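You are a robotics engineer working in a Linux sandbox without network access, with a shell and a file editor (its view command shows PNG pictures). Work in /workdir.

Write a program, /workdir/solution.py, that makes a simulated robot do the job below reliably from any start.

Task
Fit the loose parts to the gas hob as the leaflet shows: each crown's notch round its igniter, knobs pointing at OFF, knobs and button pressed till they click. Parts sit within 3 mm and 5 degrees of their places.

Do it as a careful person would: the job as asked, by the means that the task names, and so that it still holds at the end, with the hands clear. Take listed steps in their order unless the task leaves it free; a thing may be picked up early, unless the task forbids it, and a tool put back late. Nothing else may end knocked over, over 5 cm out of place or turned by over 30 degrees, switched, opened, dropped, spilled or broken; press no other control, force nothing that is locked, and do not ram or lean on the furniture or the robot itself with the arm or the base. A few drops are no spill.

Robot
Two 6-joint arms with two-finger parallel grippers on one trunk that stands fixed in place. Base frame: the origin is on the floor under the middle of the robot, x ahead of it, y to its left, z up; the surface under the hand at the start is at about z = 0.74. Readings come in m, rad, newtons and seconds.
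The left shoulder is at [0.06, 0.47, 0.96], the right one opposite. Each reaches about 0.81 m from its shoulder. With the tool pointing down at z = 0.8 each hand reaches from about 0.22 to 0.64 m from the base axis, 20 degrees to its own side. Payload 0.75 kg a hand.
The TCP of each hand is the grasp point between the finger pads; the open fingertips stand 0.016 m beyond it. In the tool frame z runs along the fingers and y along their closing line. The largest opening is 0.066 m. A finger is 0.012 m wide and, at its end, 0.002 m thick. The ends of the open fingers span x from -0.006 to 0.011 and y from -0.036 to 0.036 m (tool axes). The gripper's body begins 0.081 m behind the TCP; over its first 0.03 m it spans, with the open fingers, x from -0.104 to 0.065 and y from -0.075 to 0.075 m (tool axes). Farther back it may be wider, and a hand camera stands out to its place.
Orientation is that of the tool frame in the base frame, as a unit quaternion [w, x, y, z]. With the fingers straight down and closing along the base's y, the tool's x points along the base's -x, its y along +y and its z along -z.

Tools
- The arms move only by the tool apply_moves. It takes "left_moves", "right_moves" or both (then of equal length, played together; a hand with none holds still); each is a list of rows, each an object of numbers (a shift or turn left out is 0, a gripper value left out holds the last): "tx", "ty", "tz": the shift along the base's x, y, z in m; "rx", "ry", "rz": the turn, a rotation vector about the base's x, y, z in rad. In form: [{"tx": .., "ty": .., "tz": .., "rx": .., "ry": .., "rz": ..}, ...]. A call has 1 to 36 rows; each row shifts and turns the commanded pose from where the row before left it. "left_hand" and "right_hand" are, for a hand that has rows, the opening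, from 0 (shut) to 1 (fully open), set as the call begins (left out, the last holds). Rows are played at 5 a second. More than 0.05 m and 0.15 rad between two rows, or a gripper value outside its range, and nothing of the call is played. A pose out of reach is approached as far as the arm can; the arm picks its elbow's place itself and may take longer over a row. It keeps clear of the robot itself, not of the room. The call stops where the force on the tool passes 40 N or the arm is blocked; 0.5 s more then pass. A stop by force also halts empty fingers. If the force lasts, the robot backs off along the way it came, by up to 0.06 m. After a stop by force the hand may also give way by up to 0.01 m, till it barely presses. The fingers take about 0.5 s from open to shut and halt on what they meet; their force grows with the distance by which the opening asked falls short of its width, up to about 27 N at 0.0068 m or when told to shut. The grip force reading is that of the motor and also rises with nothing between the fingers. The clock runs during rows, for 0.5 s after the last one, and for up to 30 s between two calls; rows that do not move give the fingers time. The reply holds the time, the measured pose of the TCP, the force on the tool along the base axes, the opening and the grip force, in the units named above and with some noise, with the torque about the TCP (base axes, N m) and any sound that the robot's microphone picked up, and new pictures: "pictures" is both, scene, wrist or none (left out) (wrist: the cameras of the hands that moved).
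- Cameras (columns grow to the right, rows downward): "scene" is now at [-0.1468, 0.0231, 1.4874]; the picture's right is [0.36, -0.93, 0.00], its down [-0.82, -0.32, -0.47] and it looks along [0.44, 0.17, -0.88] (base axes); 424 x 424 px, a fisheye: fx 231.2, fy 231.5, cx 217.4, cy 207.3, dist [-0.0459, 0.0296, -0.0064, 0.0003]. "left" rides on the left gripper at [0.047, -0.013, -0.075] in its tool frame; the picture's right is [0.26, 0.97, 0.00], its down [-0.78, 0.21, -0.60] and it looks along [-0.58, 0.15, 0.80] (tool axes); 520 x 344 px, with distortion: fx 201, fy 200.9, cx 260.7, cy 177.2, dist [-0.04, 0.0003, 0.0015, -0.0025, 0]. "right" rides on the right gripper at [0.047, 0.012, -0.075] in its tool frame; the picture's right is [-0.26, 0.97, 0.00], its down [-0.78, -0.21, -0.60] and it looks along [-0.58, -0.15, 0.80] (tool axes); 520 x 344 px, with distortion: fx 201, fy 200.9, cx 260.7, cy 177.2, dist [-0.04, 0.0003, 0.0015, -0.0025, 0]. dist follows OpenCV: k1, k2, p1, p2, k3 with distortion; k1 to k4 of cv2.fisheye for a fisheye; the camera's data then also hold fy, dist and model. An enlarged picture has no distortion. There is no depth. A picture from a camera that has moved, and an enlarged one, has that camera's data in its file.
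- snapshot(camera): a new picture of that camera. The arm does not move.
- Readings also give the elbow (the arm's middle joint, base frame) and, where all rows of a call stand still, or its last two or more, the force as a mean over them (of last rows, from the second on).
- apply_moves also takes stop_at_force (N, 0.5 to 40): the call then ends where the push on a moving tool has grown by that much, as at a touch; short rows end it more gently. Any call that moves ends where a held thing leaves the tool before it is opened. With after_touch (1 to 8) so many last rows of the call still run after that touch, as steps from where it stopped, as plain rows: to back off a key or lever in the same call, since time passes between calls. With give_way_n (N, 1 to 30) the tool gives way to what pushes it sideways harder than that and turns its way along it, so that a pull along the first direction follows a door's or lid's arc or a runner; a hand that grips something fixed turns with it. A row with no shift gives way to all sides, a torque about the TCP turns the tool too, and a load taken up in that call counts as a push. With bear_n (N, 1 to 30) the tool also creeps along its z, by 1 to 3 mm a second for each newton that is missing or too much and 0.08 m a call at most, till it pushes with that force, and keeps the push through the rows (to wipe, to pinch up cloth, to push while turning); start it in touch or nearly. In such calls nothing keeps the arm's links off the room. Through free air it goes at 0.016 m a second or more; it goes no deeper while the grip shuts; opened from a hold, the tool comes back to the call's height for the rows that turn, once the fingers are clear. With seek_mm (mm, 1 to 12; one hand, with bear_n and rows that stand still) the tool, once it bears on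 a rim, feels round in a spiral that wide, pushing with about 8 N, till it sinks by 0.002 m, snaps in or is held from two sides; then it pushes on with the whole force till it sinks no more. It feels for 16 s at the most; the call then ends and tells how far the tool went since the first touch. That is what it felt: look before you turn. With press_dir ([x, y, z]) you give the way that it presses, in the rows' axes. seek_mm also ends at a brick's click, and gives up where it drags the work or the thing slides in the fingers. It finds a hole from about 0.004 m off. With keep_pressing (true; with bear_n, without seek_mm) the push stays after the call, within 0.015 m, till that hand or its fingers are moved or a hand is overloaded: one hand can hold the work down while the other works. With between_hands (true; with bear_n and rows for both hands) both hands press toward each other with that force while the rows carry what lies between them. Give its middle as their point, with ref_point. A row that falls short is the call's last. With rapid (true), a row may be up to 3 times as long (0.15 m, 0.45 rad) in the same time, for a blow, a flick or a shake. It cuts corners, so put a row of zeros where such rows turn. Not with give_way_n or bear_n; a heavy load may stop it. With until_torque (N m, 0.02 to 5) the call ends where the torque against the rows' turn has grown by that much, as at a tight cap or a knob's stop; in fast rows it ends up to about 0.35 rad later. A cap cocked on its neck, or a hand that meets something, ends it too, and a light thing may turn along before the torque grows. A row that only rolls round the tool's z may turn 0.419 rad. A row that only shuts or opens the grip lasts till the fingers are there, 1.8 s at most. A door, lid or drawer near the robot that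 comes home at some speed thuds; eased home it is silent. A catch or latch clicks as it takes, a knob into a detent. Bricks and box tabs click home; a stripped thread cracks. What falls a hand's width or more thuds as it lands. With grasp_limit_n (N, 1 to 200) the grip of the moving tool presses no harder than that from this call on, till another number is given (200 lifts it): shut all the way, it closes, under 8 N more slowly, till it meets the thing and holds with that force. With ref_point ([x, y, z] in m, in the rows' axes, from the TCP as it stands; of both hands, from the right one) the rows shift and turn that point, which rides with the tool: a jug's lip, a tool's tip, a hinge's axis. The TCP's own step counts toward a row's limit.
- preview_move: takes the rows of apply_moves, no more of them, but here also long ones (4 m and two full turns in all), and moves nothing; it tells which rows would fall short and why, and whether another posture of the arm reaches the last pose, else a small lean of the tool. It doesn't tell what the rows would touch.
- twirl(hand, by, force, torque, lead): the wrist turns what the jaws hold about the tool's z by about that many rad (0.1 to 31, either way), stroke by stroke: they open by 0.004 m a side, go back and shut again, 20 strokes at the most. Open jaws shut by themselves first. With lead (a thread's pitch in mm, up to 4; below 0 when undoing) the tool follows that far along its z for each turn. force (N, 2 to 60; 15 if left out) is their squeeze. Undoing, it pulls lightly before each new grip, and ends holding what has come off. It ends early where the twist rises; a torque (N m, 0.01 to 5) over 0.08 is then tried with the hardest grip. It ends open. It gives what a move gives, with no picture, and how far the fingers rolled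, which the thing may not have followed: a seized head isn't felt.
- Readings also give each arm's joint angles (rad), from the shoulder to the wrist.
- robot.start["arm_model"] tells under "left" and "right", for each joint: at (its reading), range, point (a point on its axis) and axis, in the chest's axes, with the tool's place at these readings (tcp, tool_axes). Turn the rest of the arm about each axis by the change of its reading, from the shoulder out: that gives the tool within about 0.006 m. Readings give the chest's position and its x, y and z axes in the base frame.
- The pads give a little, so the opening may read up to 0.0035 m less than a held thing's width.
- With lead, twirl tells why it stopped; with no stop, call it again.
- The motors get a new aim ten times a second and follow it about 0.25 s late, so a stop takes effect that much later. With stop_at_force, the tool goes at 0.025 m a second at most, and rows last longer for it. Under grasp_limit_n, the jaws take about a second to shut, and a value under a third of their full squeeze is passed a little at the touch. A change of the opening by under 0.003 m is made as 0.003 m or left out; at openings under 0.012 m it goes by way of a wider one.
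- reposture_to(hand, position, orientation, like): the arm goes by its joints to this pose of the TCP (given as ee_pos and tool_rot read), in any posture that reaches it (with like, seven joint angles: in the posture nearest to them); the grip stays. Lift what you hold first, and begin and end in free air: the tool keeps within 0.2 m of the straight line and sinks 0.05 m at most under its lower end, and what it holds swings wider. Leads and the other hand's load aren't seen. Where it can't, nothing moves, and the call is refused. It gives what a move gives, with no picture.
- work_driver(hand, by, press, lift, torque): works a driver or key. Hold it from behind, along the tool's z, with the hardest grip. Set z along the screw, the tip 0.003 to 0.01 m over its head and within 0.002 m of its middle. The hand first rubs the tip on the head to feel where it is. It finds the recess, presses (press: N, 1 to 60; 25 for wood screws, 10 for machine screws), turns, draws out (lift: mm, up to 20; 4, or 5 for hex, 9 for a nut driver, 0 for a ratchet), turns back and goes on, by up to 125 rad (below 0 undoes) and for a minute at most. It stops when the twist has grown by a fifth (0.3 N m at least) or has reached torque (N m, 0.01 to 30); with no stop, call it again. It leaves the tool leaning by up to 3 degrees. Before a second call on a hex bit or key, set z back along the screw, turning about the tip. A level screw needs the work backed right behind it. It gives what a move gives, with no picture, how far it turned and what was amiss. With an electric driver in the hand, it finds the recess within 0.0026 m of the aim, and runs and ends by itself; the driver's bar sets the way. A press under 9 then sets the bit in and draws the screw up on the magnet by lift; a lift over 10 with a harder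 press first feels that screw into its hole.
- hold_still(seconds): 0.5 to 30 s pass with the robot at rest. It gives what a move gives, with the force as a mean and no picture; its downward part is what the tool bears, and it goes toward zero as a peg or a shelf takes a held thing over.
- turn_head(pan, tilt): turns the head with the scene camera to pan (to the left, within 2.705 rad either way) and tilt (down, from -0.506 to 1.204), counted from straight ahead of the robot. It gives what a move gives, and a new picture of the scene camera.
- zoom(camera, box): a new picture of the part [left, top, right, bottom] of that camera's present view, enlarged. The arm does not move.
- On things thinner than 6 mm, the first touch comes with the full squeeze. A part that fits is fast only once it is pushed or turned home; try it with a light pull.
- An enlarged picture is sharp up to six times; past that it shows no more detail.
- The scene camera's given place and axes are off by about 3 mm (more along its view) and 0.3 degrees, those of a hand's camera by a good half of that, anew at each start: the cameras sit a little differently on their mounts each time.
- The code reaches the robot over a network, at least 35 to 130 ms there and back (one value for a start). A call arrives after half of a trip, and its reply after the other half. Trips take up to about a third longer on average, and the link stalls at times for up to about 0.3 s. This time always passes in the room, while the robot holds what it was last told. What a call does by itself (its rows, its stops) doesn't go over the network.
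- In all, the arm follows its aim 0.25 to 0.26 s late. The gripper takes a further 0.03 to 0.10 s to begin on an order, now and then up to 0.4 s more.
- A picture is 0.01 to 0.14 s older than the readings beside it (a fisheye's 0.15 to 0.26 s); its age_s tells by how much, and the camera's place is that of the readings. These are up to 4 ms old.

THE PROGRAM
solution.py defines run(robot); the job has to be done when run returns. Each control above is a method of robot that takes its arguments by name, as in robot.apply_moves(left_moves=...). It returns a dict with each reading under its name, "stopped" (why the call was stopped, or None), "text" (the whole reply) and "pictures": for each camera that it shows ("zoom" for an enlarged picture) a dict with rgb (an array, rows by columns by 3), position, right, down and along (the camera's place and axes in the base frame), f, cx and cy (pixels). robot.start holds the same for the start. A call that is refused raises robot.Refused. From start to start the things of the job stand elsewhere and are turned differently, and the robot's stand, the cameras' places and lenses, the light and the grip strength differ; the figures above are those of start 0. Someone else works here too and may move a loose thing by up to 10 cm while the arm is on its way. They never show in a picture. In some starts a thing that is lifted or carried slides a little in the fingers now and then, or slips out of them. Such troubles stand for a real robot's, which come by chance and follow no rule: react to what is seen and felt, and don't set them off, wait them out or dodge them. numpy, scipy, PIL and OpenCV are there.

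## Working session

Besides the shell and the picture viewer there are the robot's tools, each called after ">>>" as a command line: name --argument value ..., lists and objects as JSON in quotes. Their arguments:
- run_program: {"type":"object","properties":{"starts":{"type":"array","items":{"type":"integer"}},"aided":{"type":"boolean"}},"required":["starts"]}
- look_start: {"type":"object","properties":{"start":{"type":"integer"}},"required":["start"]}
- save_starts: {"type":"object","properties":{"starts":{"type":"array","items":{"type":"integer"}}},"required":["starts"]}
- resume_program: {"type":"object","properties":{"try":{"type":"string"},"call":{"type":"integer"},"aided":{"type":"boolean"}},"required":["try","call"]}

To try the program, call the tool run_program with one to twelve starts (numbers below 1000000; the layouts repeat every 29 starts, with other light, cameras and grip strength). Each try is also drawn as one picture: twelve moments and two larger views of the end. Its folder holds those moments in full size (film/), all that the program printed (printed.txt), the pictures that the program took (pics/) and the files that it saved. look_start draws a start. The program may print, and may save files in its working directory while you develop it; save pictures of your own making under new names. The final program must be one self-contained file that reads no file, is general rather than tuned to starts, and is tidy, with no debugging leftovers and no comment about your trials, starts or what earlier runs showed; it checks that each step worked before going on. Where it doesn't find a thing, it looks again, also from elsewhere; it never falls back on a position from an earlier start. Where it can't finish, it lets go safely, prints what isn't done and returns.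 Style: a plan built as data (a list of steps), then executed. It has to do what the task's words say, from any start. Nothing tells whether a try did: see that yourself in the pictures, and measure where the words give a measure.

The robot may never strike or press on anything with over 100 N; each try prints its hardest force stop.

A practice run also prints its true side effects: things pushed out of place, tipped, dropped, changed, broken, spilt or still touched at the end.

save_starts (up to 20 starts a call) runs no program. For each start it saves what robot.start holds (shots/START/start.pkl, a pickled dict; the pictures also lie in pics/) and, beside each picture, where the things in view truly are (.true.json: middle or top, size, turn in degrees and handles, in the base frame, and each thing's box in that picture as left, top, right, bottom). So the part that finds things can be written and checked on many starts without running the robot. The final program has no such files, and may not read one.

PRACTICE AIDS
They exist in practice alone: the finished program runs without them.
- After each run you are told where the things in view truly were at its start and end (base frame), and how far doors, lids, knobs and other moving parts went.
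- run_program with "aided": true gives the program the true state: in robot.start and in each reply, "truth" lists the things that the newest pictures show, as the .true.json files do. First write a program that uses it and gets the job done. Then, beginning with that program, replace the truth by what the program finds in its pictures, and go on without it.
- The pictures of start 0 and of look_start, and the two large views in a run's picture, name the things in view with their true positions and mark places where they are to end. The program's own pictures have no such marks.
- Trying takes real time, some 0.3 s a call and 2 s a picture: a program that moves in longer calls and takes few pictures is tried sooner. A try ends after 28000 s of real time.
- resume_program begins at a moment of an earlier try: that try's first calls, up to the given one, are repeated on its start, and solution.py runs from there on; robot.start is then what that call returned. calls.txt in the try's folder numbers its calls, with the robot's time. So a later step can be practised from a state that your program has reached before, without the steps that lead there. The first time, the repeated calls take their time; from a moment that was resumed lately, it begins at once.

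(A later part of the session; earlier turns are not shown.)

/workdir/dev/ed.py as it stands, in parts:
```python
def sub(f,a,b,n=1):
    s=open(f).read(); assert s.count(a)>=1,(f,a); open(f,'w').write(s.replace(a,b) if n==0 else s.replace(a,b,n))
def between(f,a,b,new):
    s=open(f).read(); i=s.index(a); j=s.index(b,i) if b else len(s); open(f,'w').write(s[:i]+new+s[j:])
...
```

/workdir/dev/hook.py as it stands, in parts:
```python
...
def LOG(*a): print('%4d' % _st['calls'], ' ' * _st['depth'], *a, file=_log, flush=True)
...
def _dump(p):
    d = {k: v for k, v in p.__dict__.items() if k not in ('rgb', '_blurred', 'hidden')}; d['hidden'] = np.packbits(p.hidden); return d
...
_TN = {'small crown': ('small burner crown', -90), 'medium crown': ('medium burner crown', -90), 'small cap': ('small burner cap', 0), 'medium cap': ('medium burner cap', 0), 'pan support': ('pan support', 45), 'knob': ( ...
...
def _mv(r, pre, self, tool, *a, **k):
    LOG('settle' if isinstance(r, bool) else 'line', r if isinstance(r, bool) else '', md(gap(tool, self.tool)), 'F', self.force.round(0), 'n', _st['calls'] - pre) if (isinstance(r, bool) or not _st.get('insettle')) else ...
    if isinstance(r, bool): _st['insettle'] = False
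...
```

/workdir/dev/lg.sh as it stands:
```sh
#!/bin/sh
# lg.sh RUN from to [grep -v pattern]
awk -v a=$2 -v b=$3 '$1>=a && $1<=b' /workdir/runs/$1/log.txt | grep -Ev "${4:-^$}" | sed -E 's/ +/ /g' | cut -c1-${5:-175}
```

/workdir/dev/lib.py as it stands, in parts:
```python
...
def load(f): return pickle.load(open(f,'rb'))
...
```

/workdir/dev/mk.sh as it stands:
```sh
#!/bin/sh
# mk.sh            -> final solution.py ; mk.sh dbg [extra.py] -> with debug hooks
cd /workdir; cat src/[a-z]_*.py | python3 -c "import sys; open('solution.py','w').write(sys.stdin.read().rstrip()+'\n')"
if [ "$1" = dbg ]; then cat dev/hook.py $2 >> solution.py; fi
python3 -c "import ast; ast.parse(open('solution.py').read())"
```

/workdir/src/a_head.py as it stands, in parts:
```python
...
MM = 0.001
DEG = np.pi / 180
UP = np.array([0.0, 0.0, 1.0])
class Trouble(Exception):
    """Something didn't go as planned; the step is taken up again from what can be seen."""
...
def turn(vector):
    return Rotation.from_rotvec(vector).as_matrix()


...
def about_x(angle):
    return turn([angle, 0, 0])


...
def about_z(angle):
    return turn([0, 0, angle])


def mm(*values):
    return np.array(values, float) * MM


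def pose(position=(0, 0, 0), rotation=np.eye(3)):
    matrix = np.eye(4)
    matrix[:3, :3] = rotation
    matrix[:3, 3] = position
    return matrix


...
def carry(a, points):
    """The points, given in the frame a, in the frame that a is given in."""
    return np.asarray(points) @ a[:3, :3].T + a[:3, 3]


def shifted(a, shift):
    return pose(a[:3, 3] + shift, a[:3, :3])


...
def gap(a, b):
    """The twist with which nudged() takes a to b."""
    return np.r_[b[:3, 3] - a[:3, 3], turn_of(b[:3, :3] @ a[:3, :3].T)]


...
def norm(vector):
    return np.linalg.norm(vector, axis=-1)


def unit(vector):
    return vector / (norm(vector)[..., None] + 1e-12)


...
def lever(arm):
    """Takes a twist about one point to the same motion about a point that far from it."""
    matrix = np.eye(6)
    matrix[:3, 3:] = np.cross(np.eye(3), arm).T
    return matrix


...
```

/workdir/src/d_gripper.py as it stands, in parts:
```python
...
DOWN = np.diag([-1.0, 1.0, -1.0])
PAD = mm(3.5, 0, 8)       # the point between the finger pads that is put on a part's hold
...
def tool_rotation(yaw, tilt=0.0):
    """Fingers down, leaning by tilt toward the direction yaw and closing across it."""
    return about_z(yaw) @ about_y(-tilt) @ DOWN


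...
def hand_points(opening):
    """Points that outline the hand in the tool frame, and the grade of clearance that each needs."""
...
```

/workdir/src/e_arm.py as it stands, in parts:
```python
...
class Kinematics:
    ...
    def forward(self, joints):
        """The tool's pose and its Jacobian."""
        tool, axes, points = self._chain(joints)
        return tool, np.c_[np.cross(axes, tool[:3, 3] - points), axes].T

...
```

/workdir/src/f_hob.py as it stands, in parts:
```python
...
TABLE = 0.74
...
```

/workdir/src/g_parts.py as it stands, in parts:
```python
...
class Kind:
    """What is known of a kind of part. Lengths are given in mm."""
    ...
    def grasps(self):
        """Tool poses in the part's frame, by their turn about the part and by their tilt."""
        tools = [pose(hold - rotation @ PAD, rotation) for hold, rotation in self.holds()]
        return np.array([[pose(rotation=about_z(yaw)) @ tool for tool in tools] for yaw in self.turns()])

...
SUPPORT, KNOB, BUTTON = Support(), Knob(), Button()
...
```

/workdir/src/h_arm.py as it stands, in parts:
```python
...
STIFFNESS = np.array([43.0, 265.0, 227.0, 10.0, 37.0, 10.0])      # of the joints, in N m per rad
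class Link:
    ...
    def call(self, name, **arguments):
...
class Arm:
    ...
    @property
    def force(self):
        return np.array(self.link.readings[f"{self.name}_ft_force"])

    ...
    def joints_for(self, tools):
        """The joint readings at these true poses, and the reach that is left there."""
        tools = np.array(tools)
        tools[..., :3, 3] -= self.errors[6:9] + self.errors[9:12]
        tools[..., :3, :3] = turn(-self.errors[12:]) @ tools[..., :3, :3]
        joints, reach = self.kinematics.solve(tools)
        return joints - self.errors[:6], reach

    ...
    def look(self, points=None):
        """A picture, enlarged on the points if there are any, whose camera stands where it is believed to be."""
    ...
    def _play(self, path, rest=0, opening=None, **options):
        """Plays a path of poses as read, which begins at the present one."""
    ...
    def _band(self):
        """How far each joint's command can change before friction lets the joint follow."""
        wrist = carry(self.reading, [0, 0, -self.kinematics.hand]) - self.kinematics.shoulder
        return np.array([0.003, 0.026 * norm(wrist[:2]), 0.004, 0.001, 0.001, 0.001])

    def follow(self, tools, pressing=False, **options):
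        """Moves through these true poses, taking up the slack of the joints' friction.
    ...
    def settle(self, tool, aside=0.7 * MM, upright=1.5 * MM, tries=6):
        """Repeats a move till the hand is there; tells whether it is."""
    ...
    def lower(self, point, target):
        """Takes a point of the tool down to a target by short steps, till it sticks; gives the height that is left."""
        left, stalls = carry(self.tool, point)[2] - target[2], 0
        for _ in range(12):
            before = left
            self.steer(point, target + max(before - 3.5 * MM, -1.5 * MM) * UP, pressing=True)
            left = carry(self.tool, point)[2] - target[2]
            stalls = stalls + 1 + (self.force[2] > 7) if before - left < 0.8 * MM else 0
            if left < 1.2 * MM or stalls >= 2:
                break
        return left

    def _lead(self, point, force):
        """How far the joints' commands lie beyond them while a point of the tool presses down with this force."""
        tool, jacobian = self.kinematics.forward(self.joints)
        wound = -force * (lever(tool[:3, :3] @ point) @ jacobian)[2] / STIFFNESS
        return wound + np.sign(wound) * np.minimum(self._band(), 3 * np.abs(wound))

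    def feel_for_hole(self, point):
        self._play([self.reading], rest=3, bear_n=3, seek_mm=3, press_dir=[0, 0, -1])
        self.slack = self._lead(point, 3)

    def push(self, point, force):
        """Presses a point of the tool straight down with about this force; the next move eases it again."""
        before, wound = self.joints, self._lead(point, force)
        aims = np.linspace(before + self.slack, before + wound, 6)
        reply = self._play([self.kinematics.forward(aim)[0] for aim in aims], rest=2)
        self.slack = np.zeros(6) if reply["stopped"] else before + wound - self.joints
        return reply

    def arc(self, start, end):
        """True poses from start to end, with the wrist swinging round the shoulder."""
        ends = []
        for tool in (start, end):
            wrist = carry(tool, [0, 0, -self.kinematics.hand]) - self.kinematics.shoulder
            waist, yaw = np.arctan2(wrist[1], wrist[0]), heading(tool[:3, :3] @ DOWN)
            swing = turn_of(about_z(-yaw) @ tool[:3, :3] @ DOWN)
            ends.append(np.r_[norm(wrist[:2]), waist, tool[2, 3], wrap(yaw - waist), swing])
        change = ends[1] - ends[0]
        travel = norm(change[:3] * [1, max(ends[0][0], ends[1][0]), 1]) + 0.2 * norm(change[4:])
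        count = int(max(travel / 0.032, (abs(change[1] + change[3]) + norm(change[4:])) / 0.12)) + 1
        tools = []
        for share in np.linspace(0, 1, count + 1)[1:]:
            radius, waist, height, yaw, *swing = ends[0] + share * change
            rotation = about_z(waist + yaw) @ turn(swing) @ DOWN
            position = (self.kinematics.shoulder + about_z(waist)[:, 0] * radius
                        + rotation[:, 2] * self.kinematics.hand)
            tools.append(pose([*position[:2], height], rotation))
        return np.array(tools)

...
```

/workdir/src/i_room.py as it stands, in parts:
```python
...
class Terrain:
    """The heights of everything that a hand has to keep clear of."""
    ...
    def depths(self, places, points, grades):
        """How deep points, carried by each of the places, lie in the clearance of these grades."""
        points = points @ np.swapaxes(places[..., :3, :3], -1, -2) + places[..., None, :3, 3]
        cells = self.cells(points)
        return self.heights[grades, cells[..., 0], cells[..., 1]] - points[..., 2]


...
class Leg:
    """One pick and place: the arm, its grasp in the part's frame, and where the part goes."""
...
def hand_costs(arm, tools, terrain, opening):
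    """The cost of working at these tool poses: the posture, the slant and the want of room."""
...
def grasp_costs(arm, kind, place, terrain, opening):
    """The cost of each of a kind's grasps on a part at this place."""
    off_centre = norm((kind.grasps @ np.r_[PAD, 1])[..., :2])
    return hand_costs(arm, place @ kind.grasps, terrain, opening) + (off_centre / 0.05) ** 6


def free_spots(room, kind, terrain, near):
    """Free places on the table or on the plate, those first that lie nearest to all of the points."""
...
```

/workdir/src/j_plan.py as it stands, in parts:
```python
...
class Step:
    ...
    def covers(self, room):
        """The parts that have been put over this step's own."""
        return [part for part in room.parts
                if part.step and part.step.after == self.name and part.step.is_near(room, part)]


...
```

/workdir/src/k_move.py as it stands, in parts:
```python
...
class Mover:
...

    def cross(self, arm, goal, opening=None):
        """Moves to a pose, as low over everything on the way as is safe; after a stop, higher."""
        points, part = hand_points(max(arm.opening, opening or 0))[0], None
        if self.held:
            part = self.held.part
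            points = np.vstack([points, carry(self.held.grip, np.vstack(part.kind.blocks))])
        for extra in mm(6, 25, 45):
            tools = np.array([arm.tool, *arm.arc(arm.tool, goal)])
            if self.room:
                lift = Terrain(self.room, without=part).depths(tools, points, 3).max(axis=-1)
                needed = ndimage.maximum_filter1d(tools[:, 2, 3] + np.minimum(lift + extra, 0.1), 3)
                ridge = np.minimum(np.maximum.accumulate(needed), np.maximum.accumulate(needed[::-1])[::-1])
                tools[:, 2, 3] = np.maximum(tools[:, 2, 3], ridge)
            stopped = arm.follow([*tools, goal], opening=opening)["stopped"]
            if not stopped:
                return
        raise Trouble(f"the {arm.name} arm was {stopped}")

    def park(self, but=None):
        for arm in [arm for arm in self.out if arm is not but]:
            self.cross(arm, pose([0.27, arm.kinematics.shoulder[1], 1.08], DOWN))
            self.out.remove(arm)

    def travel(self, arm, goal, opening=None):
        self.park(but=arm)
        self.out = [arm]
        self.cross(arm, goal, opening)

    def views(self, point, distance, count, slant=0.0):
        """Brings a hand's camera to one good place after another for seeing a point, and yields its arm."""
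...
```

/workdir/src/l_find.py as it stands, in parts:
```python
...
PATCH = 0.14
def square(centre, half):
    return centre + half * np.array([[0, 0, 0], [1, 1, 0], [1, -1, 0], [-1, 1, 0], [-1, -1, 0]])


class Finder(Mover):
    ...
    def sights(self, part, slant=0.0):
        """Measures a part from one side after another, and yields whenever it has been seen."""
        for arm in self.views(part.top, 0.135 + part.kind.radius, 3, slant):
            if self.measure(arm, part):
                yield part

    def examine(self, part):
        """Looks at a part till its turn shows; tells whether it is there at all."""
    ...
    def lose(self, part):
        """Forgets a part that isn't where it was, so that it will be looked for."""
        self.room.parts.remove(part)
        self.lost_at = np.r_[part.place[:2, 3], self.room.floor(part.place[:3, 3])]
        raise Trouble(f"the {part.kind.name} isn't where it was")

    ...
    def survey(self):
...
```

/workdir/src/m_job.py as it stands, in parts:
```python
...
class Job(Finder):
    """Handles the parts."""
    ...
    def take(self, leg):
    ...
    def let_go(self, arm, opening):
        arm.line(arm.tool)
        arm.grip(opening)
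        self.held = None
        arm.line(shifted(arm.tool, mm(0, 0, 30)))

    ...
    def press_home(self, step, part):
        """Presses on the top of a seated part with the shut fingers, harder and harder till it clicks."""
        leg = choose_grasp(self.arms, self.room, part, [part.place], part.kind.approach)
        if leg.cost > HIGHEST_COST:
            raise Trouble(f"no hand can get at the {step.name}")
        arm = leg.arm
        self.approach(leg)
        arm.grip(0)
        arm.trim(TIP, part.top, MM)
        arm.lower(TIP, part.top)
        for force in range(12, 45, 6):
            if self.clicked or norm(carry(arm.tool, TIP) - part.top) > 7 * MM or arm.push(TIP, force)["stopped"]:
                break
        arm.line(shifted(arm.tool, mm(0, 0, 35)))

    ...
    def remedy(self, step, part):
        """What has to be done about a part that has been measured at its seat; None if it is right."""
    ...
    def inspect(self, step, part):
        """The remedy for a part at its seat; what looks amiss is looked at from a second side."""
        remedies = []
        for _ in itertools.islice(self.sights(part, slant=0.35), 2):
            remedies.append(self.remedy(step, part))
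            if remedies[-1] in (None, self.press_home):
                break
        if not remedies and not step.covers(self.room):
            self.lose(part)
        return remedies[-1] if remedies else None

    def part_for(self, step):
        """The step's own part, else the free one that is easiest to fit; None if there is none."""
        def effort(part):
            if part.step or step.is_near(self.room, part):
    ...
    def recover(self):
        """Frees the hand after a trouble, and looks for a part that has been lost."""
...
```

View /workdir/view/a.png

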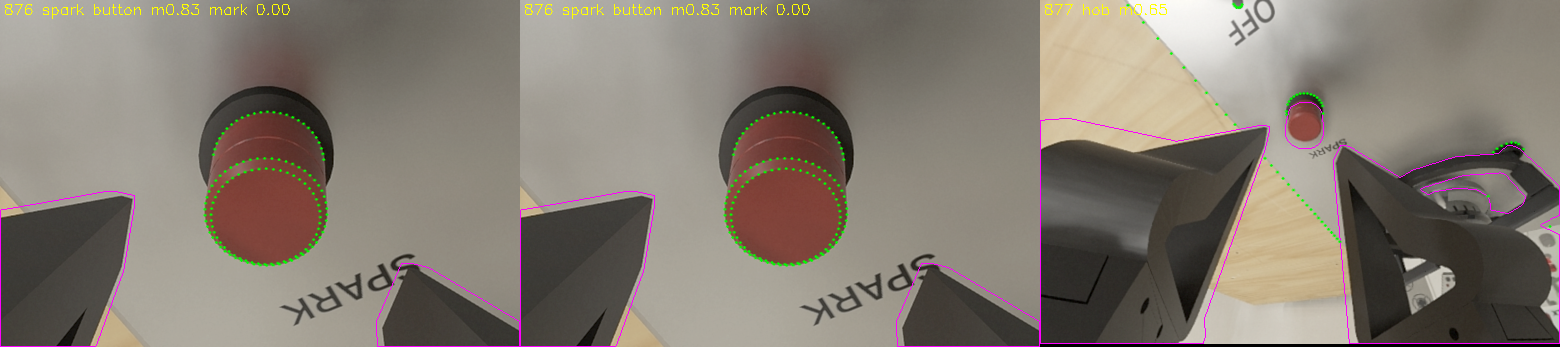

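```bash
cd /workdir && cat src/c_edges.py
```

```text
# ------------------------------------------------------------ edge models

DARK, LIGHT, ANY = 1, -1, 0
NEAR, FAR = (1, 0), (-1, 0)       # the half of a circle that shows


def drum(radius, bottom, top):
    """The corners of a block that holds an upright cylinder."""
    angles = np.arange(16) * np.pi / 8
    return np.array([[radius * np.cos(a), radius * np.sin(a), z] for z in (bottom, top) for a in angles]) * MM


def box(x, y, z, count=2):
    return np.array(list(itertools.product(*(np.linspace(*span, count) for span in (x, y, z))))) * MM


class Shape:
    """Edges that can be seen, and the solids that can hide them.

    Each edge point has a tangent and an outward direction; its shade tells
    whether the inner side is the darker one, the lighter one, or either.
    """

    def __init__(self):
        self.rows = np.zeros((0, 14))
        self.solids = []

    def _add(self, points, tangents, outward, shade, weight, facing):
        count = len(points)
        columns = [points, tangents, outward, facing, [shade], [weight]]
        block = np.hstack([np.broadcast_to(c, (count, np.shape(c)[-1])) for c in columns])
        self.rows = np.vstack([self.rows, block])

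    def circle(self, centre, radius, shade=ANY, weight=1.0, facing=(0, 0), arc=(0, 2 * np.pi), step=3 * MM):
        """A level circle; it shows only where the direction facing (outward, upward) is turned to the camera."""
        count = max(16, int((arc[1] - arc[0]) * radius / step))
        angles = arc[0] + (np.arange(count) + 0.5) * (arc[1] - arc[0]) / count
        outward = np.c_[np.cos(angles), np.sin(angles), 0 * angles]
        facing = facing[0] * outward + facing[1] * UP
        self._add(centre + radius * outward, np.cross(UP, outward), outward, shade, weight, facing)

    def line(self, start, end, outward, shade=ANY, weight=1.0, facing=(0, 0, 0), step=3 * MM):
        start, end = np.asarray(start, float), np.asarray(end, float)
        count = max(3, int(norm(end - start) / step))
        along = (np.arange(count)[:, None] + 0.5) / count
        self._add(start + along * (end - start), unit(end - start), outward, shade, weight, facing)

    def ring(self, centre, height, outer, inner=0.0, outer_top=None):
        """A solid of revolution that stands on centre."""
        self.solids.append(np.r_[centre, height, outer, outer if outer_top is None else outer_top, inner])

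    def include(self, other, place, edges=True):
        """Adds another shape that stands upright at this place."""
        if edges:
            rows = other.rows.copy()
            rows[:, :3] = carry(place, rows[:, :3])
            for k in (3, 6, 9):
                rows[:, k:k + 3] = rows[:, k:k + 3] @ place[:3, :3].T
            self.rows = np.vstack([self.rows, rows])
        self.solids += [np.r_[carry(place, s[:3]), s[3:]] for s in other.solids]

    def hides(self, points, eye, margin=-0.3 * MM):
        """Which points lie behind a solid, seen from the eye."""
        hidden = np.zeros(len(points), bool)
        rays = eye - points
        rise = np.where(np.abs(rays[:, 2]) < 1e-6, 1e-6, rays[:, 2])
        for x, y, z, height, outer, outer_top, inner in self.solids:
            level = np.linspace(-margin, height + margin, 7)[:, None]
            share = (z + level - points[:, 2]) / rise
            radius = norm(points[:, :2] + share[..., None] * rays[:, :2] - [x, y])
            limit = outer + (outer_top - outer) * level / height + margin
            inside = (radius < limit) & (radius > (inner - margin if inner else -1))
            hidden |= np.any(inside & (share > 0) & (share < 1), axis=0)
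        return hidden

    def seen_from(self, eye):
        rows = self.rows
        rows = rows[np.sum(rows[:, 9:12] * (eye - rows[:, :3]), axis=1) >= 0]
        return rows[~self.hides(rows[:, :3], eye)]


@dataclass
class Fit:
    """A shape's pose in a camera's frame, and how well the picture bears it out."""
    place: np.ndarray
    covariance: np.ndarray
    matched: float
    count: float


def project_edges(picture, rows, place):
    """Pixels and outward picture normals of the edge points."""
    points = carry(place, rows[:, :3])
    pixels = picture.pixels(points)
    tangents = picture.pixels(points + 1e-4 * rows[:, 3:6] @ place[:3, :3].T) - pixels
    outward = picture.pixels(points + 1e-4 * rows[:, 6:9] @ place[:3, :3].T) - pixels
    normals = unit(np.c_[tangents[:, 1], -tangents[:, 0]])
    normals *= np.where(np.sum(normals * outward, axis=1) < 0, -1, 1)[:, None]
    return points, pixels, normals


def visible_edges(picture, shape, place):
    rows = shape.seen_from(inverse(place)[:3, 3])
    points = carry(place, rows[:, :3])
    return rows[(points[:, 2] > 0.02) & picture.shows(picture.pixels(points))]


def contrast(change, shade):
    """How much a change of colour across an edge looks like that edge."""
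    whole = norm(change)
    return np.where(shade == ANY, whole, np.where(change[..., 0] * shade > 0, whole, 0))


def find_edges(picture, pixels, normals, shade, reach):
    """The offset along each normal of the best edge within reach, and its strength."""
    sigma = 0.8 if reach < 5 else 1.3
    step = 0.5 if reach < 5 else 1.0
    offsets = np.arange(-np.ceil(reach / step) - 2, np.ceil(reach / step) + 3) * step
    tangents = np.c_[-normals[:, 1], normals[:, 0]]
    across = pixels[:, None] + offsets[:, None] * normals[:, None]
    profile = sum(picture.sample(across + k * tangents[:, None], sigma) for k in (-1.5, 0, 1.5)) / 3
    strength = contrast((profile[:, 2:] - profile[:, :-2]) * sigma / step, shade[:, None])
    left, middle, right = strength[:, :-2], strength[:, 1:-1], strength[:, 2:]
    offsets = offsets[2:-2]
    peaks = (middle >= left) & (middle > right) & picture.shows(across[:, 2:-2], 1)
    merit = np.where(peaks, np.sqrt(middle) * np.exp(-0.5 * (offsets / reach) ** 2), 0)
    best = np.arange(len(pixels)), np.argmax(merit, axis=1)
    bend = np.minimum(left[best] - 2 * middle[best] + right[best], -1e-9)
    fine = np.clip(0.5 * (left[best] - right[best]) / bend, -0.5, 0.5)
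    return offsets[best[1]] + fine * step, np.where(merit[best] > 0, middle[best], 0)


def edge_equations(picture, shape, place, reach):
    """Per edge point: how a twist of the place moves it, its miss, and its weight."""
    rows = visible_edges(picture, shape, place)
    if len(rows) == 0:
        return np.zeros((0, 6)), np.zeros(0), np.zeros(0), np.zeros(0)
    points, pixels, normals = project_edges(picture, rows, place)
    miss, strength = find_edges(picture, pixels, normals, rows[:, 12], reach)
    slope = np.stack([np.sum((picture.pixels(points + 1e-5 * axis) - pixels) * normals, axis=1) / 1e-5
                      for axis in np.eye(3)], axis=1)
    jacobian = np.c_[slope, np.cross(points - place[:3, 3], slope)]
    return jacobian, miss, np.clip((strength - 0.015) / 0.05, 0, 1) * rows[:, 13], rows[:, 13]


def refine(pictures, shape, place, expected, covariance, reaches):
    """Pulls the shape onto the edges of pictures that one camera took from one place."""
    stiffness = np.linalg.inv(covariance)
    for reach in reaches:
        parts = [edge_equations(picture, shape, place, reach) for picture in pictures]
        jacobian, miss, weight, worth = (np.concatenate(p) for p in zip(*parts))
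        offset, twist = gap(expected, place), np.zeros(6)
        for scale in (reach / 2, reach / 3, reach / 4):
            trust = weight / (1 + ((miss - jacobian @ twist) / scale) ** 2) ** 2 / (3 * scale) ** 2
            information = stiffness + jacobian.T @ (trust[:, None] * jacobian)
            twist = np.linalg.solve(information, jacobian.T @ (trust * miss) - stiffness @ offset)
        place = nudged(place, twist)
    count = np.sum(weight * np.exp(-0.5 * ((miss - jacobian @ twist) / 0.8) ** 2))
    return Fit(place, np.linalg.inv(information), count / max(worth.sum(), 1e-9), count)


def promising_places(picture, shape, expected, covariance, keep, tries=1500):
    """The best of many places drawn round the expected one, judged on blurred edges."""
    rows = visible_edges(picture, shape, expected)
    if len(rows) < 8:
        return []
    rows = rows[np.linspace(0, len(rows) - 1, min(len(rows), 200)).astype(int)]
    points, _, normals = project_edges(picture, rows, expected)
    arms = points - expected[:3, 3]
    draws = np.random.default_rng(0).standard_normal((tries, 6)) * 1.2
    twists = draws @ np.linalg.cholesky(covariance).T
    turns = Rotation.from_rotvec(twists[:, 3:]).as_matrix()
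    pixels = picture.pixels(arms @ turns.transpose(0, 2, 1) + expected[:3, 3] + twists[:, None, :3])
    width = float(np.clip(np.rint(np.median(np.std(pixels, axis=0)) / 6), 1, 4))
    change = (picture.sample(pixels + width * normals, width)
              - picture.sample(pixels - width * normals, width))
    merit = np.tanh(contrast(change, rows[:, 12]) / 0.2) * picture.shows(pixels) @ rows[:, 13]
    chosen = []
    for k in np.argsort(-merit)[:100]:
        if all(np.mean(norm(pixels[k] - pixels[j])) > 3 * width for j in chosen):
            chosen.append(k)
    return [nudged(expected, twists[k]) for k in chosen[:keep]]


def merit_of(fit, expected, covariance):
    offset = gap(expected, fit.place)
    return fit.count - 0.5 * offset @ np.linalg.solve(covariance, offset)


def fit_shape(pictures, shape, expected, covariance, keep=4, start=None):
    """The best fit near the expected place; the search is made in the first picture."""
    def best(starts, reaches):
        fits = [refine(pictures[:1], shape, s, expected, covariance, reaches) for s in starts]
        return max(fits, key=lambda fit: merit_of(fit, expected, covariance)).place

    starts = [expected if start is None else start]
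    starts += promising_places(pictures[0], shape, expected, covariance, keep) if keep else []
    place = best(starts, (10, 7, 5, 3, 2))
    # A chamfer has two edges side by side, so the right ones may lie a little nearer or farther.
    place = best([shifted(place, place[:3, 3] * share) for share in (0, -0.04, -0.02, 0.02, 0.04)], (3, 2, 2))
    return refine(pictures, shape, place, expected, covariance, (4, 3, 2, 2, 1.5, 1.5))


def search(picture, shape, level, centre, reach, yaws, cell):
    """Upright places round centre where the shape's edges at this level show: (score, place), best first."""
    rows = shape.rows[np.abs(shape.rows[:, 2] - level) < 5 * MM]
    extent = int(norm(rows[:, :2]).max() / cell) + 2
    steps = np.arange(-int(reach / cell) - extent, int(reach / cell) + extent + 1) * cell
    plane = centre + np.stack(np.broadcast_arrays(steps[:, None], steps, level), axis=-1)
    pixels = picture.locate(plane)
    footprint = np.median(norm(np.diff(pixels, axis=0)))
    view = picture.sample(pixels, max(0.8, round(0.5 * footprint)))
    along_x, along_y = np.gradient(cv2.GaussianBlur(view, (0, 0), 0.7), axis=(0, 1))
    slope = (along_x + 1j * along_y) ** 2
    direction = slope.sum(axis=2) / (np.abs(slope).sum(axis=2) + 0.025 ** 2)
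    direction *= picture.shows(pixels) & ((plane - picture.camera[:3, 3]) @ picture.camera[:3, 2] > 0.02)
    scores = []
    for yaw in yaws:
        spots = (rows[:, 0] + 1j * rows[:, 1]) * np.exp(1j * yaw) / cell + extent * (1 + 1j)
        normals = (rows[:, 4] - 1j * rows[:, 3]) * np.exp(1j * yaw)
        kernel = np.zeros((2 * extent + 1,) * 2, complex)
        np.add.at(kernel, (np.rint(spots.real).astype(int), np.rint(spots.imag).astype(int)),
                  rows[:, 13] * normals ** 2 / rows[:, 13].sum())
        score = sum(cv2.filter2D(np.float32(part(direction)), -1, np.float32(part(kernel)))
                    for part in (np.real, np.imag))
        scores.append(score[extent:-extent, extent:-extent])
    best, which = np.max(scores, axis=0), np.argmax(scores, axis=0)
    peaks = np.argwhere((best == ndimage.maximum_filter(best, 9)) & (best > 0.1))
    found = [(best[i, j], pose(centre + [steps[i + extent], steps[j + extent], 0], about_z(yaws[which[i, j]])))
             for i, j in peaks]
    return sorted(found, key=lambda item: -item[0])
```

```bash
cd /workdir && cat dev/ed.py && cat > /tmp/e1.py <<'E'
exec(open('/workdir/dev/ed.py').read())
# --- push by feedback
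between(H, "    def _lead(self, point, force):", "    def arc(self", '''    def _lead(self, point, force):
        """How far the joints' commands lie beyond them while a point of the tool presses down with this force."""
        tool, jacobian = self.kinematics.forward(self.joints + self.errors[:6])
        wound = -force * (lever(tool[:3, :3] @ point) @ jacobian)[2] / STIFFNESS
        return wound + np.sign(wound) * np.minimum(self._band(), 3 * np.abs(wound))

    def feel_for_hole(self, point):
        self._play([self.reading], rest=3, bear_n=3, seek_mm=3, press_dir=[0, 0, -1])
        self.slack = self._lead(point, 3)

    def push(self, point, force):
        """Presses a point of the tool straight down with about this force; the next move eases it again."""
        before, wound = self.joints, self._lead(point, force)
        felt = -self.wrench @ self.kinematics.forward(before)[1] / STIFFNESS
        aims = before + self.slack + np.linspace(0, wound - felt, 5)
        reply = self._play([self.kinematics.forward(aim)[0] for aim in aims], rest=3)
        self.slack = np.zeros(6) if reply["stopped"] else aims[-1] - self.joints
        return reply

''')
sub(H, '''    def force(self):
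        return np.array(self.link.readings[f"{self.name}_ft_force"])''', '''    def wrench(self):
        return np.r_[self.link.readings[f"{self.name}_ft_force"], self.link.readings[f"{self.name}_ft_torque"]]''')
sub(H, "(self.force[2] > 7)", "(self.wrench[2] > 7)")
sub(H, '''    def arc(self, start, end):
        """True poses from start to end, with the wrist swinging round the shoulder."""
        ends = []
        for tool in (start, end):''', '''    def arc(self, goal, bow):
        """True poses from here to the goal, with the wrist swinging round the shoulder, drawn in on the way by bow."""
        ends = []
        for tool in (self.tool, goal):''')
sub(H, '''        tools = []
        for share in np.linspace(0, 1, count + 1)[1:]:
            radius, waist, height, yaw, *swing = ends[0] + share * change
            rotation = about_z(waist + yaw) @ turn(swing) @ DOWN
            position = (self.kinematics.shoulder + about_z(waist)[:, 0] * radius
''', '''        tools = []
        for share in np.linspace(0, 1, count + 1):
            radius, waist, height, yaw, *swing = ends[0] + share * change
            rotation = about_z(waist + yaw) @ turn(swing) @ DOWN
            position = (self.kinematics.shoulder + about_z(waist)[:, 0] * (radius - bow * np.sin(np.pi * share))
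''')
between(K, "    def cross(self", "    def park(self", '''    def route(self, arm, goal, opening, margin):
        """A short way to a pose that spares the arm's reach, as low over everything as is safe."""
        points, part = hand_points(opening)[0], None
        if self.held:
            part = self.held.part
            points = np.vstack([points, carry(self.held.grip, np.vstack(part.kind.blocks))])
        terrain, routes = self.room and Terrain(self.room, without=part), []
        for bow in mm(0, 40, 100):
            tools = arm.arc(goal, bow)
            if terrain:
                lift = terrain.depths(tools, points, 3).max(axis=-1)
                needed = ndimage.maximum_filter1d(tools[:, 2, 3] + np.minimum(lift + margin, 0.1), 3)
                ridge = np.minimum(np.maximum.accumulate(needed), np.maximum.accumulate(needed[::-1])[::-1])
                tools[:, 2, 3] = np.maximum(tools[:, 2, 3], ridge)
            reach = arm.joints_for(tools)[1]
            inward = unit((arm.kinematics.shoulder - tools[:, :3, 3]) * [1, 1, 0])
            tools[:, :3, 3] += inward * np.maximum(LEAST_REACH - reach, 0)[:, None]
            cost = norm(np.diff(tools[:, :3, 3], axis=0)).sum() + 0.04 * np.exp(-reach / LEAST_REACH).sum()
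            routes.append((cost, [*tools, goal]))
        return min(routes, key=lambda route: route[0])[1]

    def cross(self, arm, goal, opening=None):
        """Moves to a pose; after a stop, by a higher way."""
        for margin in mm(6, 25, 45):
            stopped = arm.follow(self.route(arm, goal, max(arm.opening, opening or 0), margin), opening=opening)["stopped"]
            if not stopped and norm(gap(arm.tool, goal)[:3]) < 40 * MM:
                return
        raise Trouble(f"the {arm.name} arm didn't get through")

''')
sub(K, '''@dataclass
class Hold:''', '''LEAST_REACH = 15 * MM     # an arm that is stretched farther on its way reads forces that aren't there


@dataclass
class Hold:''')
sub(M, "range(12, 45, 6)", "range(10, 40, 5)")
sub(M, '''        """The remedy for a part at its seat; what looks amiss is looked at from a second side."""
        remedies = []
        for _ in itertools.islice(self.sights(part, slant=0.35), 2):
            remedies.append(self.remedy(step, part))
            if remedies[-1] in (None, self.press_home):
                break
        if not remedies and not step.covers(self.room):
            self.lose(part)
        return remedies[-1] if remedies else None
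''', '''        """The remedy for a part at its seat; what looks amiss is looked at from a second side.

        A covered part has passed before and shows little, so it takes both views to reject it.
        """
        remedies = []
        for _ in self.sights(part, slant=0.35):
            remedies.append(self.remedy(step, part))
            if remedies[-1] in (None, self.press_home) or len(remedies) == 2:
                return remedies[-1]
        if step.covers(self.room):
            return None
        return remedies[-1] if remedies else self.lose(part)
''')
E
python3 /tmp/e1.py && sed -i 's/self\.force\.round(0)/self.wrench[:3].round(0)/g' dev/hook.py && grep -n "\.force\b\|\.arc(" src/*.py dev/hook.py; sh dev/mk.sh dbg; cat dev/lib.py | head -30
```

```text
def sub(f,a,b,n=1):
    s=open(f).read(); assert s.count(a)>=1,(f,a); open(f,'w').write(s.replace(a,b) if n==0 else s.replace(a,b,n))
def between(f,a,b,new):
    s=open(f).read(); i=s.index(a); j=s.index(b,i) if b else len(s); open(f,'w').write(s[:i]+new+s[j:])
A,B,C,D,E,F,G,H,I,J,K,L,M=['/workdir/src/'+n+'.py' for n in 'a_head b_picture c_edges d_gripper e_arm f_hob g_parts h_arm i_room j_plan k_move l_find m_job'.split()]
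src/k_move.py:31:            tools = arm.arc(goal, bow)
import pickle,glob,sys,time,os
for f in sorted(glob.glob('/workdir/src/[a-z]_*.py')): exec(compile(open(f).read(),f,'exec'))
np.set_printoptions(precision=4,suppress=True,linewidth=170)
def load(f): return pickle.load(open(f,'rb'))
def quat(q): return Rotation.from_quat([q[1],q[2],q[3],q[0]]).as_matrix()
def readpose(r,h): return pose(r[h+'_ee_pos'],quat(r[h+'_tool_rot']))
def draw(pic,items,scale=2,text=None):
    im=cv2.resize(np.ascontiguousarray(pic.rgb[:,:,::-1]),None,fx=scale,fy=scale,interpolation=cv2.INTER_CUBIC)
    im=(255*(im/255.)**0.7).astype(np.uint8)
    m=cv2.resize(pic.hidden.astype(np.uint8),None,fx=scale,fy=scale,interpolation=cv2.INTER_NEAREST)
    cv2.drawContours(im,cv2.findContours(m,cv2.RETR_LIST,cv2.CHAIN_APPROX_NONE)[0],-1,(255,0,255),1)
    for shape,place,col in items:
        rows=visible_edges(pic,shape,place)
        for u in pic.pixels(carry(place,rows[:,:3])):
            cv2.circle(im,tuple(np.rint(((u+.5)*scale-.5)*16).astype(int)),12,col,-1,cv2.LINE_AA,4)
    if text: cv2.putText(im,text,(3,14),0,.5,(0,255,255),1)
    return im
def grid(L,cols,f='/workdir/view/a.png'):
    h=max(i.shape[0] for i in L); w=max(i.shape[1] for i in L)
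    L=[np.pad(i,((0,h-i.shape[0]),(0,w-i.shape[1]),(0,0))) for i in L]
    while len(L)%cols: L.append(L[0]*0)
    cv2.imwrite(f,np.vstack([np.hstack(L[i:i+cols]) for i in range(0,len(L),cols)]))
_mounts={}
def mount_of(run,h):
    if (run,h) not in _mounts:
        s=int(run.rstrip('/').split('start')[-1]); d=load(f'/workdir/shots/{s}/start.pkl'); P=Picture(d['pictures'][h]); e=inverse(P.camera)@readpose(d,h)
        _mounts[run,h]=inverse(fit_shape([P],finger_shape(.066),e,spread(1.5*MM,.15*DEG)).place)
    return _mounts[run,h]
def handpic(run,n,h):
    p=load(f'/workdir/runs/{run}/{n}.pkl'); P=Picture(p); P.read=p['read']; P.tool=readpose(P.read,h); P.mount=mount_of(run,h)
```

```bash
cd /workdir && sh dev/lg.sh 017_start4 1950 1975 "fit .* hob|steer" 190 | head -40; ls runs/017_start4/film; python3 - <<'E'
import json,glob
print(open(glob.glob('/workdir/shots/3/*scene*.true.json')[0] if glob.glob('/workdir/shots/3/*scene*.true.json') else glob.glob('/workdir/shots/3/**/*.true.json',recursive=True)[0]).read()[:900])
E
```

```text
1950 TEXT left hand out of reach, approached as far as the arm can: row 2 (row 2: joint 4 at its end (1 is at the shoulder); short by 0.008 m and 0.07 rad)
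1950 settle False [-1.4 13.9 9.6 -3.8 6.2 -1.9] F [-9. 15. 0.] n 6
1953 grip 0.0 -> 36.0 [-1.2 -0.6 -0.6 0.1 0.1 -0.0]
1954 line [-0.5 2.2 -22.6 0.8 0.5 -0.1] F [ 12. -22. -20.] n 1
1955 STOPPED apply_moves stopped in row 4 (left hand): the force on the tool passed its limit at 40 N (the readings are from after the stop); the commanded pose is now the measured one
1956 STOPPED apply_moves stopped in row 5 (left hand): the held thing left the tool; the commanded pose is now the measured one
1956 TROUBLE the part slipped out of the fingers
1957 grip 0.0 -> 0.0 [-1.8 -1.5 -0.1 0.0 -0.0 -0.2]
1957 TROUBLE the knob isn't where it was
1957 ACT find
1958 TEXT left hand out of reach, approached as far as the arm can: row 4 (row 4: joint 4, 6 at its end (1 is at the shoulder); short by 0.004 m and 0.087 rad)
1958 cross left [0.325 0.021 0.946] miss [10.8 -32.7 -104.2 -5.6 -31.4 -126.9]
1959 fit 1959 knob m0.61 n108 [-0.0 0.4 -1.3 0.0 0.2 -1.7] mark 1.00 spot
1959 fit 1959 knob m0.70 n122 [-1.2 1.2 0.1 0.1 0.2 -2.1] mark 1.00 spot
1959 ADOPT 2 sightings -> []
1959 fit 1959 knob m0.68 n120 [1.7 0.6 -4.7 1.2 2.0 -0.4] mark 1.00 spot
1959 fit 1959 knob m0.71 n125 [1.0 -0.6 -3.5 1.1 0.6 1.4] mark 1.00 spot
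1959 fit 1959 knob m0.51 n87 [3.0 -5.8 2.8 6.6 2.3 -2.4] mark 1.00 spot
1960 TEXT left hand out of reach, approached as far as the arm can: row 3 (row 3: joint 4, 6 at its end (1 is at the shoulder); short by 0.005 m and 0.087 rad)
1960 cross left [0.329 0.001 0.88 ] miss [7.7 -11.6 -30.4 -6.1 -31.4 -126.5]
1961 fit 1961 knob m0.77 n136 [2.2 -4.4 -5.2 -5.1 -0.6 1.0] mark 1.00
1962 MEASURE knob True True at [-152.7 -180.2 796.6] yaw -1.6 tilt 2.2 TRUE [-146.0 -189.0 801.0] yaw -1 tilt 0 ERR [-6.7 8.8 -4.4] -0.6
1962 ADOPT 3 sightings -> [('knob', '[-153.1 -179.9 1.6 1.6 1.6 -1.5]')]
1962 LEG left knob from [-153.1 -179.9 1.6 1.6 1.6 -1.5] to [-138.0 -85.0 3.6 0.0 0.0 0.1] final cost 1.5 tilt 6 q [ 1.09 0.89 1. -0.05 1.12 -0.06]
1963 TEXT left hand out of reach, approached as far as the arm can: row 4 (row 4: joint 4, 6 at its end (1 is at the shoulder); short by 0.01 m and 0.087 rad)
1963 cross left [ 0.334 -0.029 0.87 ] miss [-0.8 10.6 -13.7 -3.1 6.8 3.9]
1964 fit 1964 knob m0.56 n99 [1.0 -0.9 0.5 0.3 0.1 0.6] mark 1.00
1964 MEASURE knob True True at [-152.0 -180.8 795.0] yaw -1.0 tilt 0.0 TRUE [-146.0 -189.0 801.0] yaw -1 tilt 0 ERR [-6.0 8.2 -6.0] 0.0
1965 TEXT left hand out of reach, approached as far as the arm can: row 2 (row 2: joint 4, 6 at its end (1 is at the shoulder); short by 0.006 m and 0.07 rad)
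1966 TEXT left hand out of reach, approached as far as the arm can: row 2 (row 2: joint 4, 6 at its end (1 is at the shoulder); short by 0.005 m and 0.07 rad)
1967 TEXT left hand out of reach, approached as far as the arm can: row 2 (row 2: joint 4, 6 at its end (1 is at the shoulder); short by 0.003 m and 0.07 rad)
1968 TEXT left hand out of reach, approached as far as the arm can: row 2 (row 2: joint 4, 6 at its end (1 is at the shoulder); short by 0.003 m and 0.07 rad)
1969 TEXT left hand out of reach, approached as far as the arm can: row 2 (row 2: joint 4, 6 at its end (1 is at the shoulder); short by 0.003 m and 0.07 rad)
1970 TEXT left hand out of reach, approached as far as the arm can: row 2 (row 2: joint 4, 6 at its end (1 is at the shoulder); short by 0.002 m and 0.07 rad)
1970 settle False [-4.9 0.2 4.0 -3.3 7.1 2.3] F [-7. 14. 2.] n 6
1971 fit 1971 knob m0.51 n89 [0.9 -0.6 0.3 0.2 0.2 -0.7] mark 1.00
1971 MEASURE knob True True at [-151.2 -181.4 795.0] yaw -1.6 tilt 0.0 TRUE [-146.0 -189.0 801.0] yaw -1 tilt 0 ERR [-5.2 7.6 -6.0] -0.6
1972 TEXT left hand out of reach, approached as far as the arm can: row 2 (row 2: joint 4, 6 at its end (1 is at the shoulder); short by 0.004 m and 0.07 rad)
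1973 TEXT left hand out of reach, approached as far as the arm can: row 2 (row 2: joint 4, 6 at its end (1 is at the shoulder); short by 0.004 m and 0.07 rad)
1974 TEXT left hand out of reach, approached as far as the arm can: row 2 (row 2: joint 4, 6 at its end (1 is at the shoulder); short by 0.004 m and 0.07 rad)
00_0s.png
01_100s.png
02_265s.png
03_731s.png
04_1132s.png
05_1730s.png
06_2491s.png
07_3061s.png
08_3762s.png
09_4869s.png
10_5984s.png
11_7323s.png
{"time_s": 0.0, "things": [{"name": "medium burner crown", "centre": [0.592, 0.098, 0.751], "size": [0.073, 0.073, 0.023], "yaw": 164.0, "tilt": 0, "foot_top_z": [0.74, 0.763], "box": [157, 110, 173, 125]}, {"name": "medium burner cap", "centre": [0.404, -0.025, 0.746], "size": [0.062, 0.062, 0.012], "yaw": -2.0, "tilt": 0, "foot_top_z": [0.74, 0.752], "box": [190, 139, 206, 151]}, {"name": "pan support", "centre": [0.341, 0.758, 0.763], "size": [0.143, 0.143, 0.046], "yaw": -91.0, "tilt": 0, "foot_top_z": [0.74, 0.786], "box": [22, 178, 48, 209]}, {"name": "medium burner crown", "centre": [0.287, 0.088, 0.751], "size": [0.073, 0.073, 0.023], "yaw": -146.0, "tilt": 0, "foot_top_z": [0.74, 0.763], "box": [162, 167, 182, 184]}, {"name": "medium burner cap", "centre": [0.573, -0.08, 0.746], "size": [0.062, 0.062, 0.012], "yaw": -176.0, "tilt": 0, "foot_top_z": [0.74, 0.752], "box": [199, 10
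```

```bash
cd /workdir && grep -c "at its end" runs/01[5-8]*/log.txt | grep -v ":0"; n=$(grep -m1 "at its end" runs/017_start4/log.txt | awk '{print $1}'); sh dev/lg.sh 017_start4 $((n-12)) $((n+2)) "fit |steer" 210; grep -h "TEXT.*short" runs/018*/log.txt | cut -c1-200 | head; grep -n -i "topple\|tilt [4-9][0-9] ERR\|tilt 1[0-9][0-9] ERR" runs/01[5-8]*/log.txt | cut -c1-200 | head -5
```

```text
runs/015_start13/log.txt:1
runs/017_start4/log.txt:1491
1698 settle True [0.6 1.1 1.4 -0.0 -0.0 -0.0] F [-2. 5. 1.] n 3
1700 HELD knob slid [0.1 -0.3 -0.3 -1.0 -0.3 -1.3] at [-136.6 -83.7 820.9] yaw 1.7 tilt 0.5 TRUE [-137.0 -82.0 824.0] yaw 8 tilt 2 ERR [0.4 -1.7 -3.1] -6.3
1700 TROUBLE the knob has slid too far in the fingers
1701 grip 0.0 -> 32.8 [-0.0 -0.2 -0.0 0.1 -0.0 0.1]
1701 ACT put_aside
1702 cross left [0.443 0.33 0.836] miss [-1.1 -2.1 4.1 -0.5 -0.0 -0.1]
1703 settle True [-1.7 -0.4 0.0 -0.1 0.3 -0.2] F [ 0. -1. 4.] n 1
1707 line [-0.2 0.0 0.0 -0.1 -0.1 -0.0] F [-1. -1. 4.] n 1
1708 grip 48.0 -> 47.5 [0.1 -0.2 0.2 -0.2 0.0 0.3]
1709 line [-2.4 0.5 -4.0 0.2 1.1 -0.0] F [ 0. 0. -6.] n 1
1710 TEXT left hand out of reach, approached as far as the arm can: row 10 (row 10: joint 4 at its end (1 is at the shoulder); short by 0.004 m and 0.105 rad)
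1710 cross left [0.475 0.334 0.873] miss [-1.7 13.4 -21.2 -14.6 -31.9 -9.8]
1711 MEASURE knob False False at [-42.0 180.0 795.0] yaw 1.8 tilt 0.0 TRUE [-43.0 188.0 798.0] yaw 9 tilt 0 ERR [1.0 -8.0 -3.0] -7.2
1712 TEXT left hand out of reach, approached as far as the arm can: row 4 (row 4: joint 4 at its end (1 is at the shoulder); short by 0.002 m and 0.07 rad)
1712 cross left [0.456 0.358 0.873] miss [18.1 6.1 -21.2 3.1 -33.6 -61.4]
 581     TEXT left hand out of reach, approached as far as the arm can: row 1 (row 1: the arm is stretched; short by 0.01 m and 0.017 rad)
runs/017_start10/log.txt:1592:1283   MEASURE spark button True True at [-65.2 -194.6 804.7] yaw -89.8 tilt 8.5 TRUE [-66.0 -222.0 795.0] yaw 147 tilt 90 ERR [0.8 27.4 9.7] 0.0
runs/017_start10/log.txt:1593:1283   CHECK spark button REMEDY [-9.0 0.4 9.8 8.5 0.0]  [-66.0 -222.0 795.0] yaw 147 tilt 90 ERR [0.8 27.4 9.7] 0.0
runs/017_start10/log.txt:1598:1288   MEASURE spark button True True at [-59.5 -196.6 808.1] yaw -89.8 tilt 8.0 TRUE [-66.0 -222.0 795.0] yaw 147 tilt 90 ERR [6.5 25.4 13.1] 0.0
runs/017_start10/log.txt:1599:1288   CHECK spark button REMEDY [-3.4 -1.3 13.2 8.0 0.0]  [-66.0 -222.0 795.0] yaw 147 tilt 90 ERR [6.5 25.4 13.1] 0.0
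runs/017_start10/log.txt:1605:1292    MEASURE spark button True True at [-57.5 -186.3 806.9] yaw -89.6 tilt 14.1 TRUE [-66.0 -222.0 795.0] yaw 147 tilt 90 ERR [8.5 35.7 11.9] 0.0
```

```bash
cd /workdir && python3 - <<'E'
import pickle
d=pickle.load(open('shots/3/start.pkl','rb')); print([k for k in d]); print(d['arm_model']['left']['range'], d['arm_model']['left']['at'])
E
cat > dev/x_topple.py <<'E'


def _keep(job, arm, pic, tag):
    pickle.dump(dict(pic=_dump(pic), rgb=pic.rgb, truth=_st['truth'], thob=_st['thob'], hob=job.room.hob, tag=tag), open('top_%s_%d.pkl' % (tag, pic.number), 'wb'))

def _run(robot):
    job = Job(robot); job.survey(); room = job.room
    parts = [p for p in room.parts if p.kind is BUTTON] + [p for p in room.parts if p.kind is KNOB]
    rng = np.random.default_rng(int(room.parts[0].place[0, 3] * 1e5))
    for n, part in enumerate(parts):
        try:
            kind = part.kind; terrain = Terrain(room, without=part)
            job.examine(part)
            on_hob = rng.random() < 0.5
            near = carry(room.hob, [rng.uniform(-.1, .05), rng.uniform(-.2, -.03), 0]) if on_hob else np.array([rng.uniform(.33, .5), room.hob[1, 3] - rng.uniform(.33, .5), TABLE])
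            big = Kind('x', 45, 20, 0, 0, 0)
            spot_ = free_spots(room, big, terrain, [near])[0]
            best = None
            for arm in job.arms:
                pick = grasp_costs(arm, kind, part.place, terrain, kind.approach)[:, 0]
                k = np.argmin(pick)
                tools = np.array([pose(spot_[:3, 3] + (kind.radius + 12 * MM) * UP - tool_rotation(y, 50 * DEG) @ PAD, tool_rotation(y, 50 * DEG)) for y in np.arange(24) * 15 * DEG])
                c = hand_costs(arm, tools, terrain, kind.release) + rng.random(24)
                if best is None or pick[k] + c.min() < best[0]: best = (pick[k] + c.min(), arm, kind.grasps[k, 0], tools[np.argmin(c)])
            cost, arm, grasp, tool = best
            job.take(Leg(arm, part, grasp, spot_, False, cost)); job.lift()
            job.travel(arm, shifted(tool, mm(0, 0, 30))); arm.settle(tool, 2 * MM, 2 * MM)
            job.let_go(arm, kind.approach)
            part.place = spot_; point = spot_[:3, 3]
            for a in job.views(point, 0.25, 2):
                _keep(job, a, a.look(), 'wide%d' % n); _keep(job, a, a.look(square(point, 0.9 * PATCH)), 'patch%d' % n)
            T = [t for t in _st['truth'] if t['name'] == _TN[kind.name][0]]
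            t = min(T, key=lambda t: norm(np.array(t['centre']) - point)); LOG('LIES', t, point)
            point = np.array(t['centre']) - _st['thob'] * [1, 1, 0] + room.hob[:3, 3] * [1, 1, 0]
            part.place = pose(point - kind.height / 2 * UP)
            for slant in (0, 0.6):
                for a in job.views(point, 0.135 + kind.radius, 3, slant):
                    _keep(job, a, a.look(square(point, kind.radius + 0.015)), 'close%d' % n)
        except Trouble as e:
            job.recover() if job.held else None
    # wrist turned over
    job.park(); arm = job.arms[0]
    LOG('joints', job.link.readings['left_joint angles'], arm.joints)
    q = np.array(job.link.readings['left_joint angles']); like = q.copy(); like[4] = 2.9; like[5] = -q[5]; like[6] = q[6] - 2.9
    tool = pose([0.4, 0.47, 1.0], about_x(0.3) @ DOWN); x, y, z, w = Rotation.from_matrix(tool[:3, :3]).as_quat()
    r = job.link.call('reposture_to', hand='left', position=list(tool[:3, 3]), orientation=[w, x, y, z], like=list(like)); LOG(r['text'][:600])
    LOG('joints', job.link.readings['left_joint angles'], arm.joints)
    r = job.link.call('reposture_to', hand='left', position=[0.27, 0.47, 1.08], orientation=[0, 0, 1, 0], like=list(q)); LOG(r['text'][:600])
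    LOG('joints', job.link.readings['left_joint angles'], arm.joints)
E
sh dev/mk.sh dbg dev/x_topple.py
```

```text
['stopped', 'text', 'clock', 'left_ee_pos', 'left_tool_rot', 'left_ft_force', 'left_ft_torque', 'left_grip_width', 'left_finger_force', 'left_joint angles', 'left_elbow', 'right_ee_pos', 'right_tool_rot', 'right_ft_force', 'right_ft_torque', 'right_grip_width', 'right_finger_force', 'right_joint angles', 'right_elbow', 'chest position', 'chest axes', 'head pan, tilt', 'pictures', 'arm_model']
[[-3.05433, 3.05433], [-1.81514, 1.22173], [0.0, 0.0], [0.03491, 3.10669], [-3.05433, 3.05433], [-1.8326, 2.19911], [-3.05433, 3.05433]] [0.39567, 0.16127, 0.0, 1.42558, 0.0, 1.57097, 0.39287]
```

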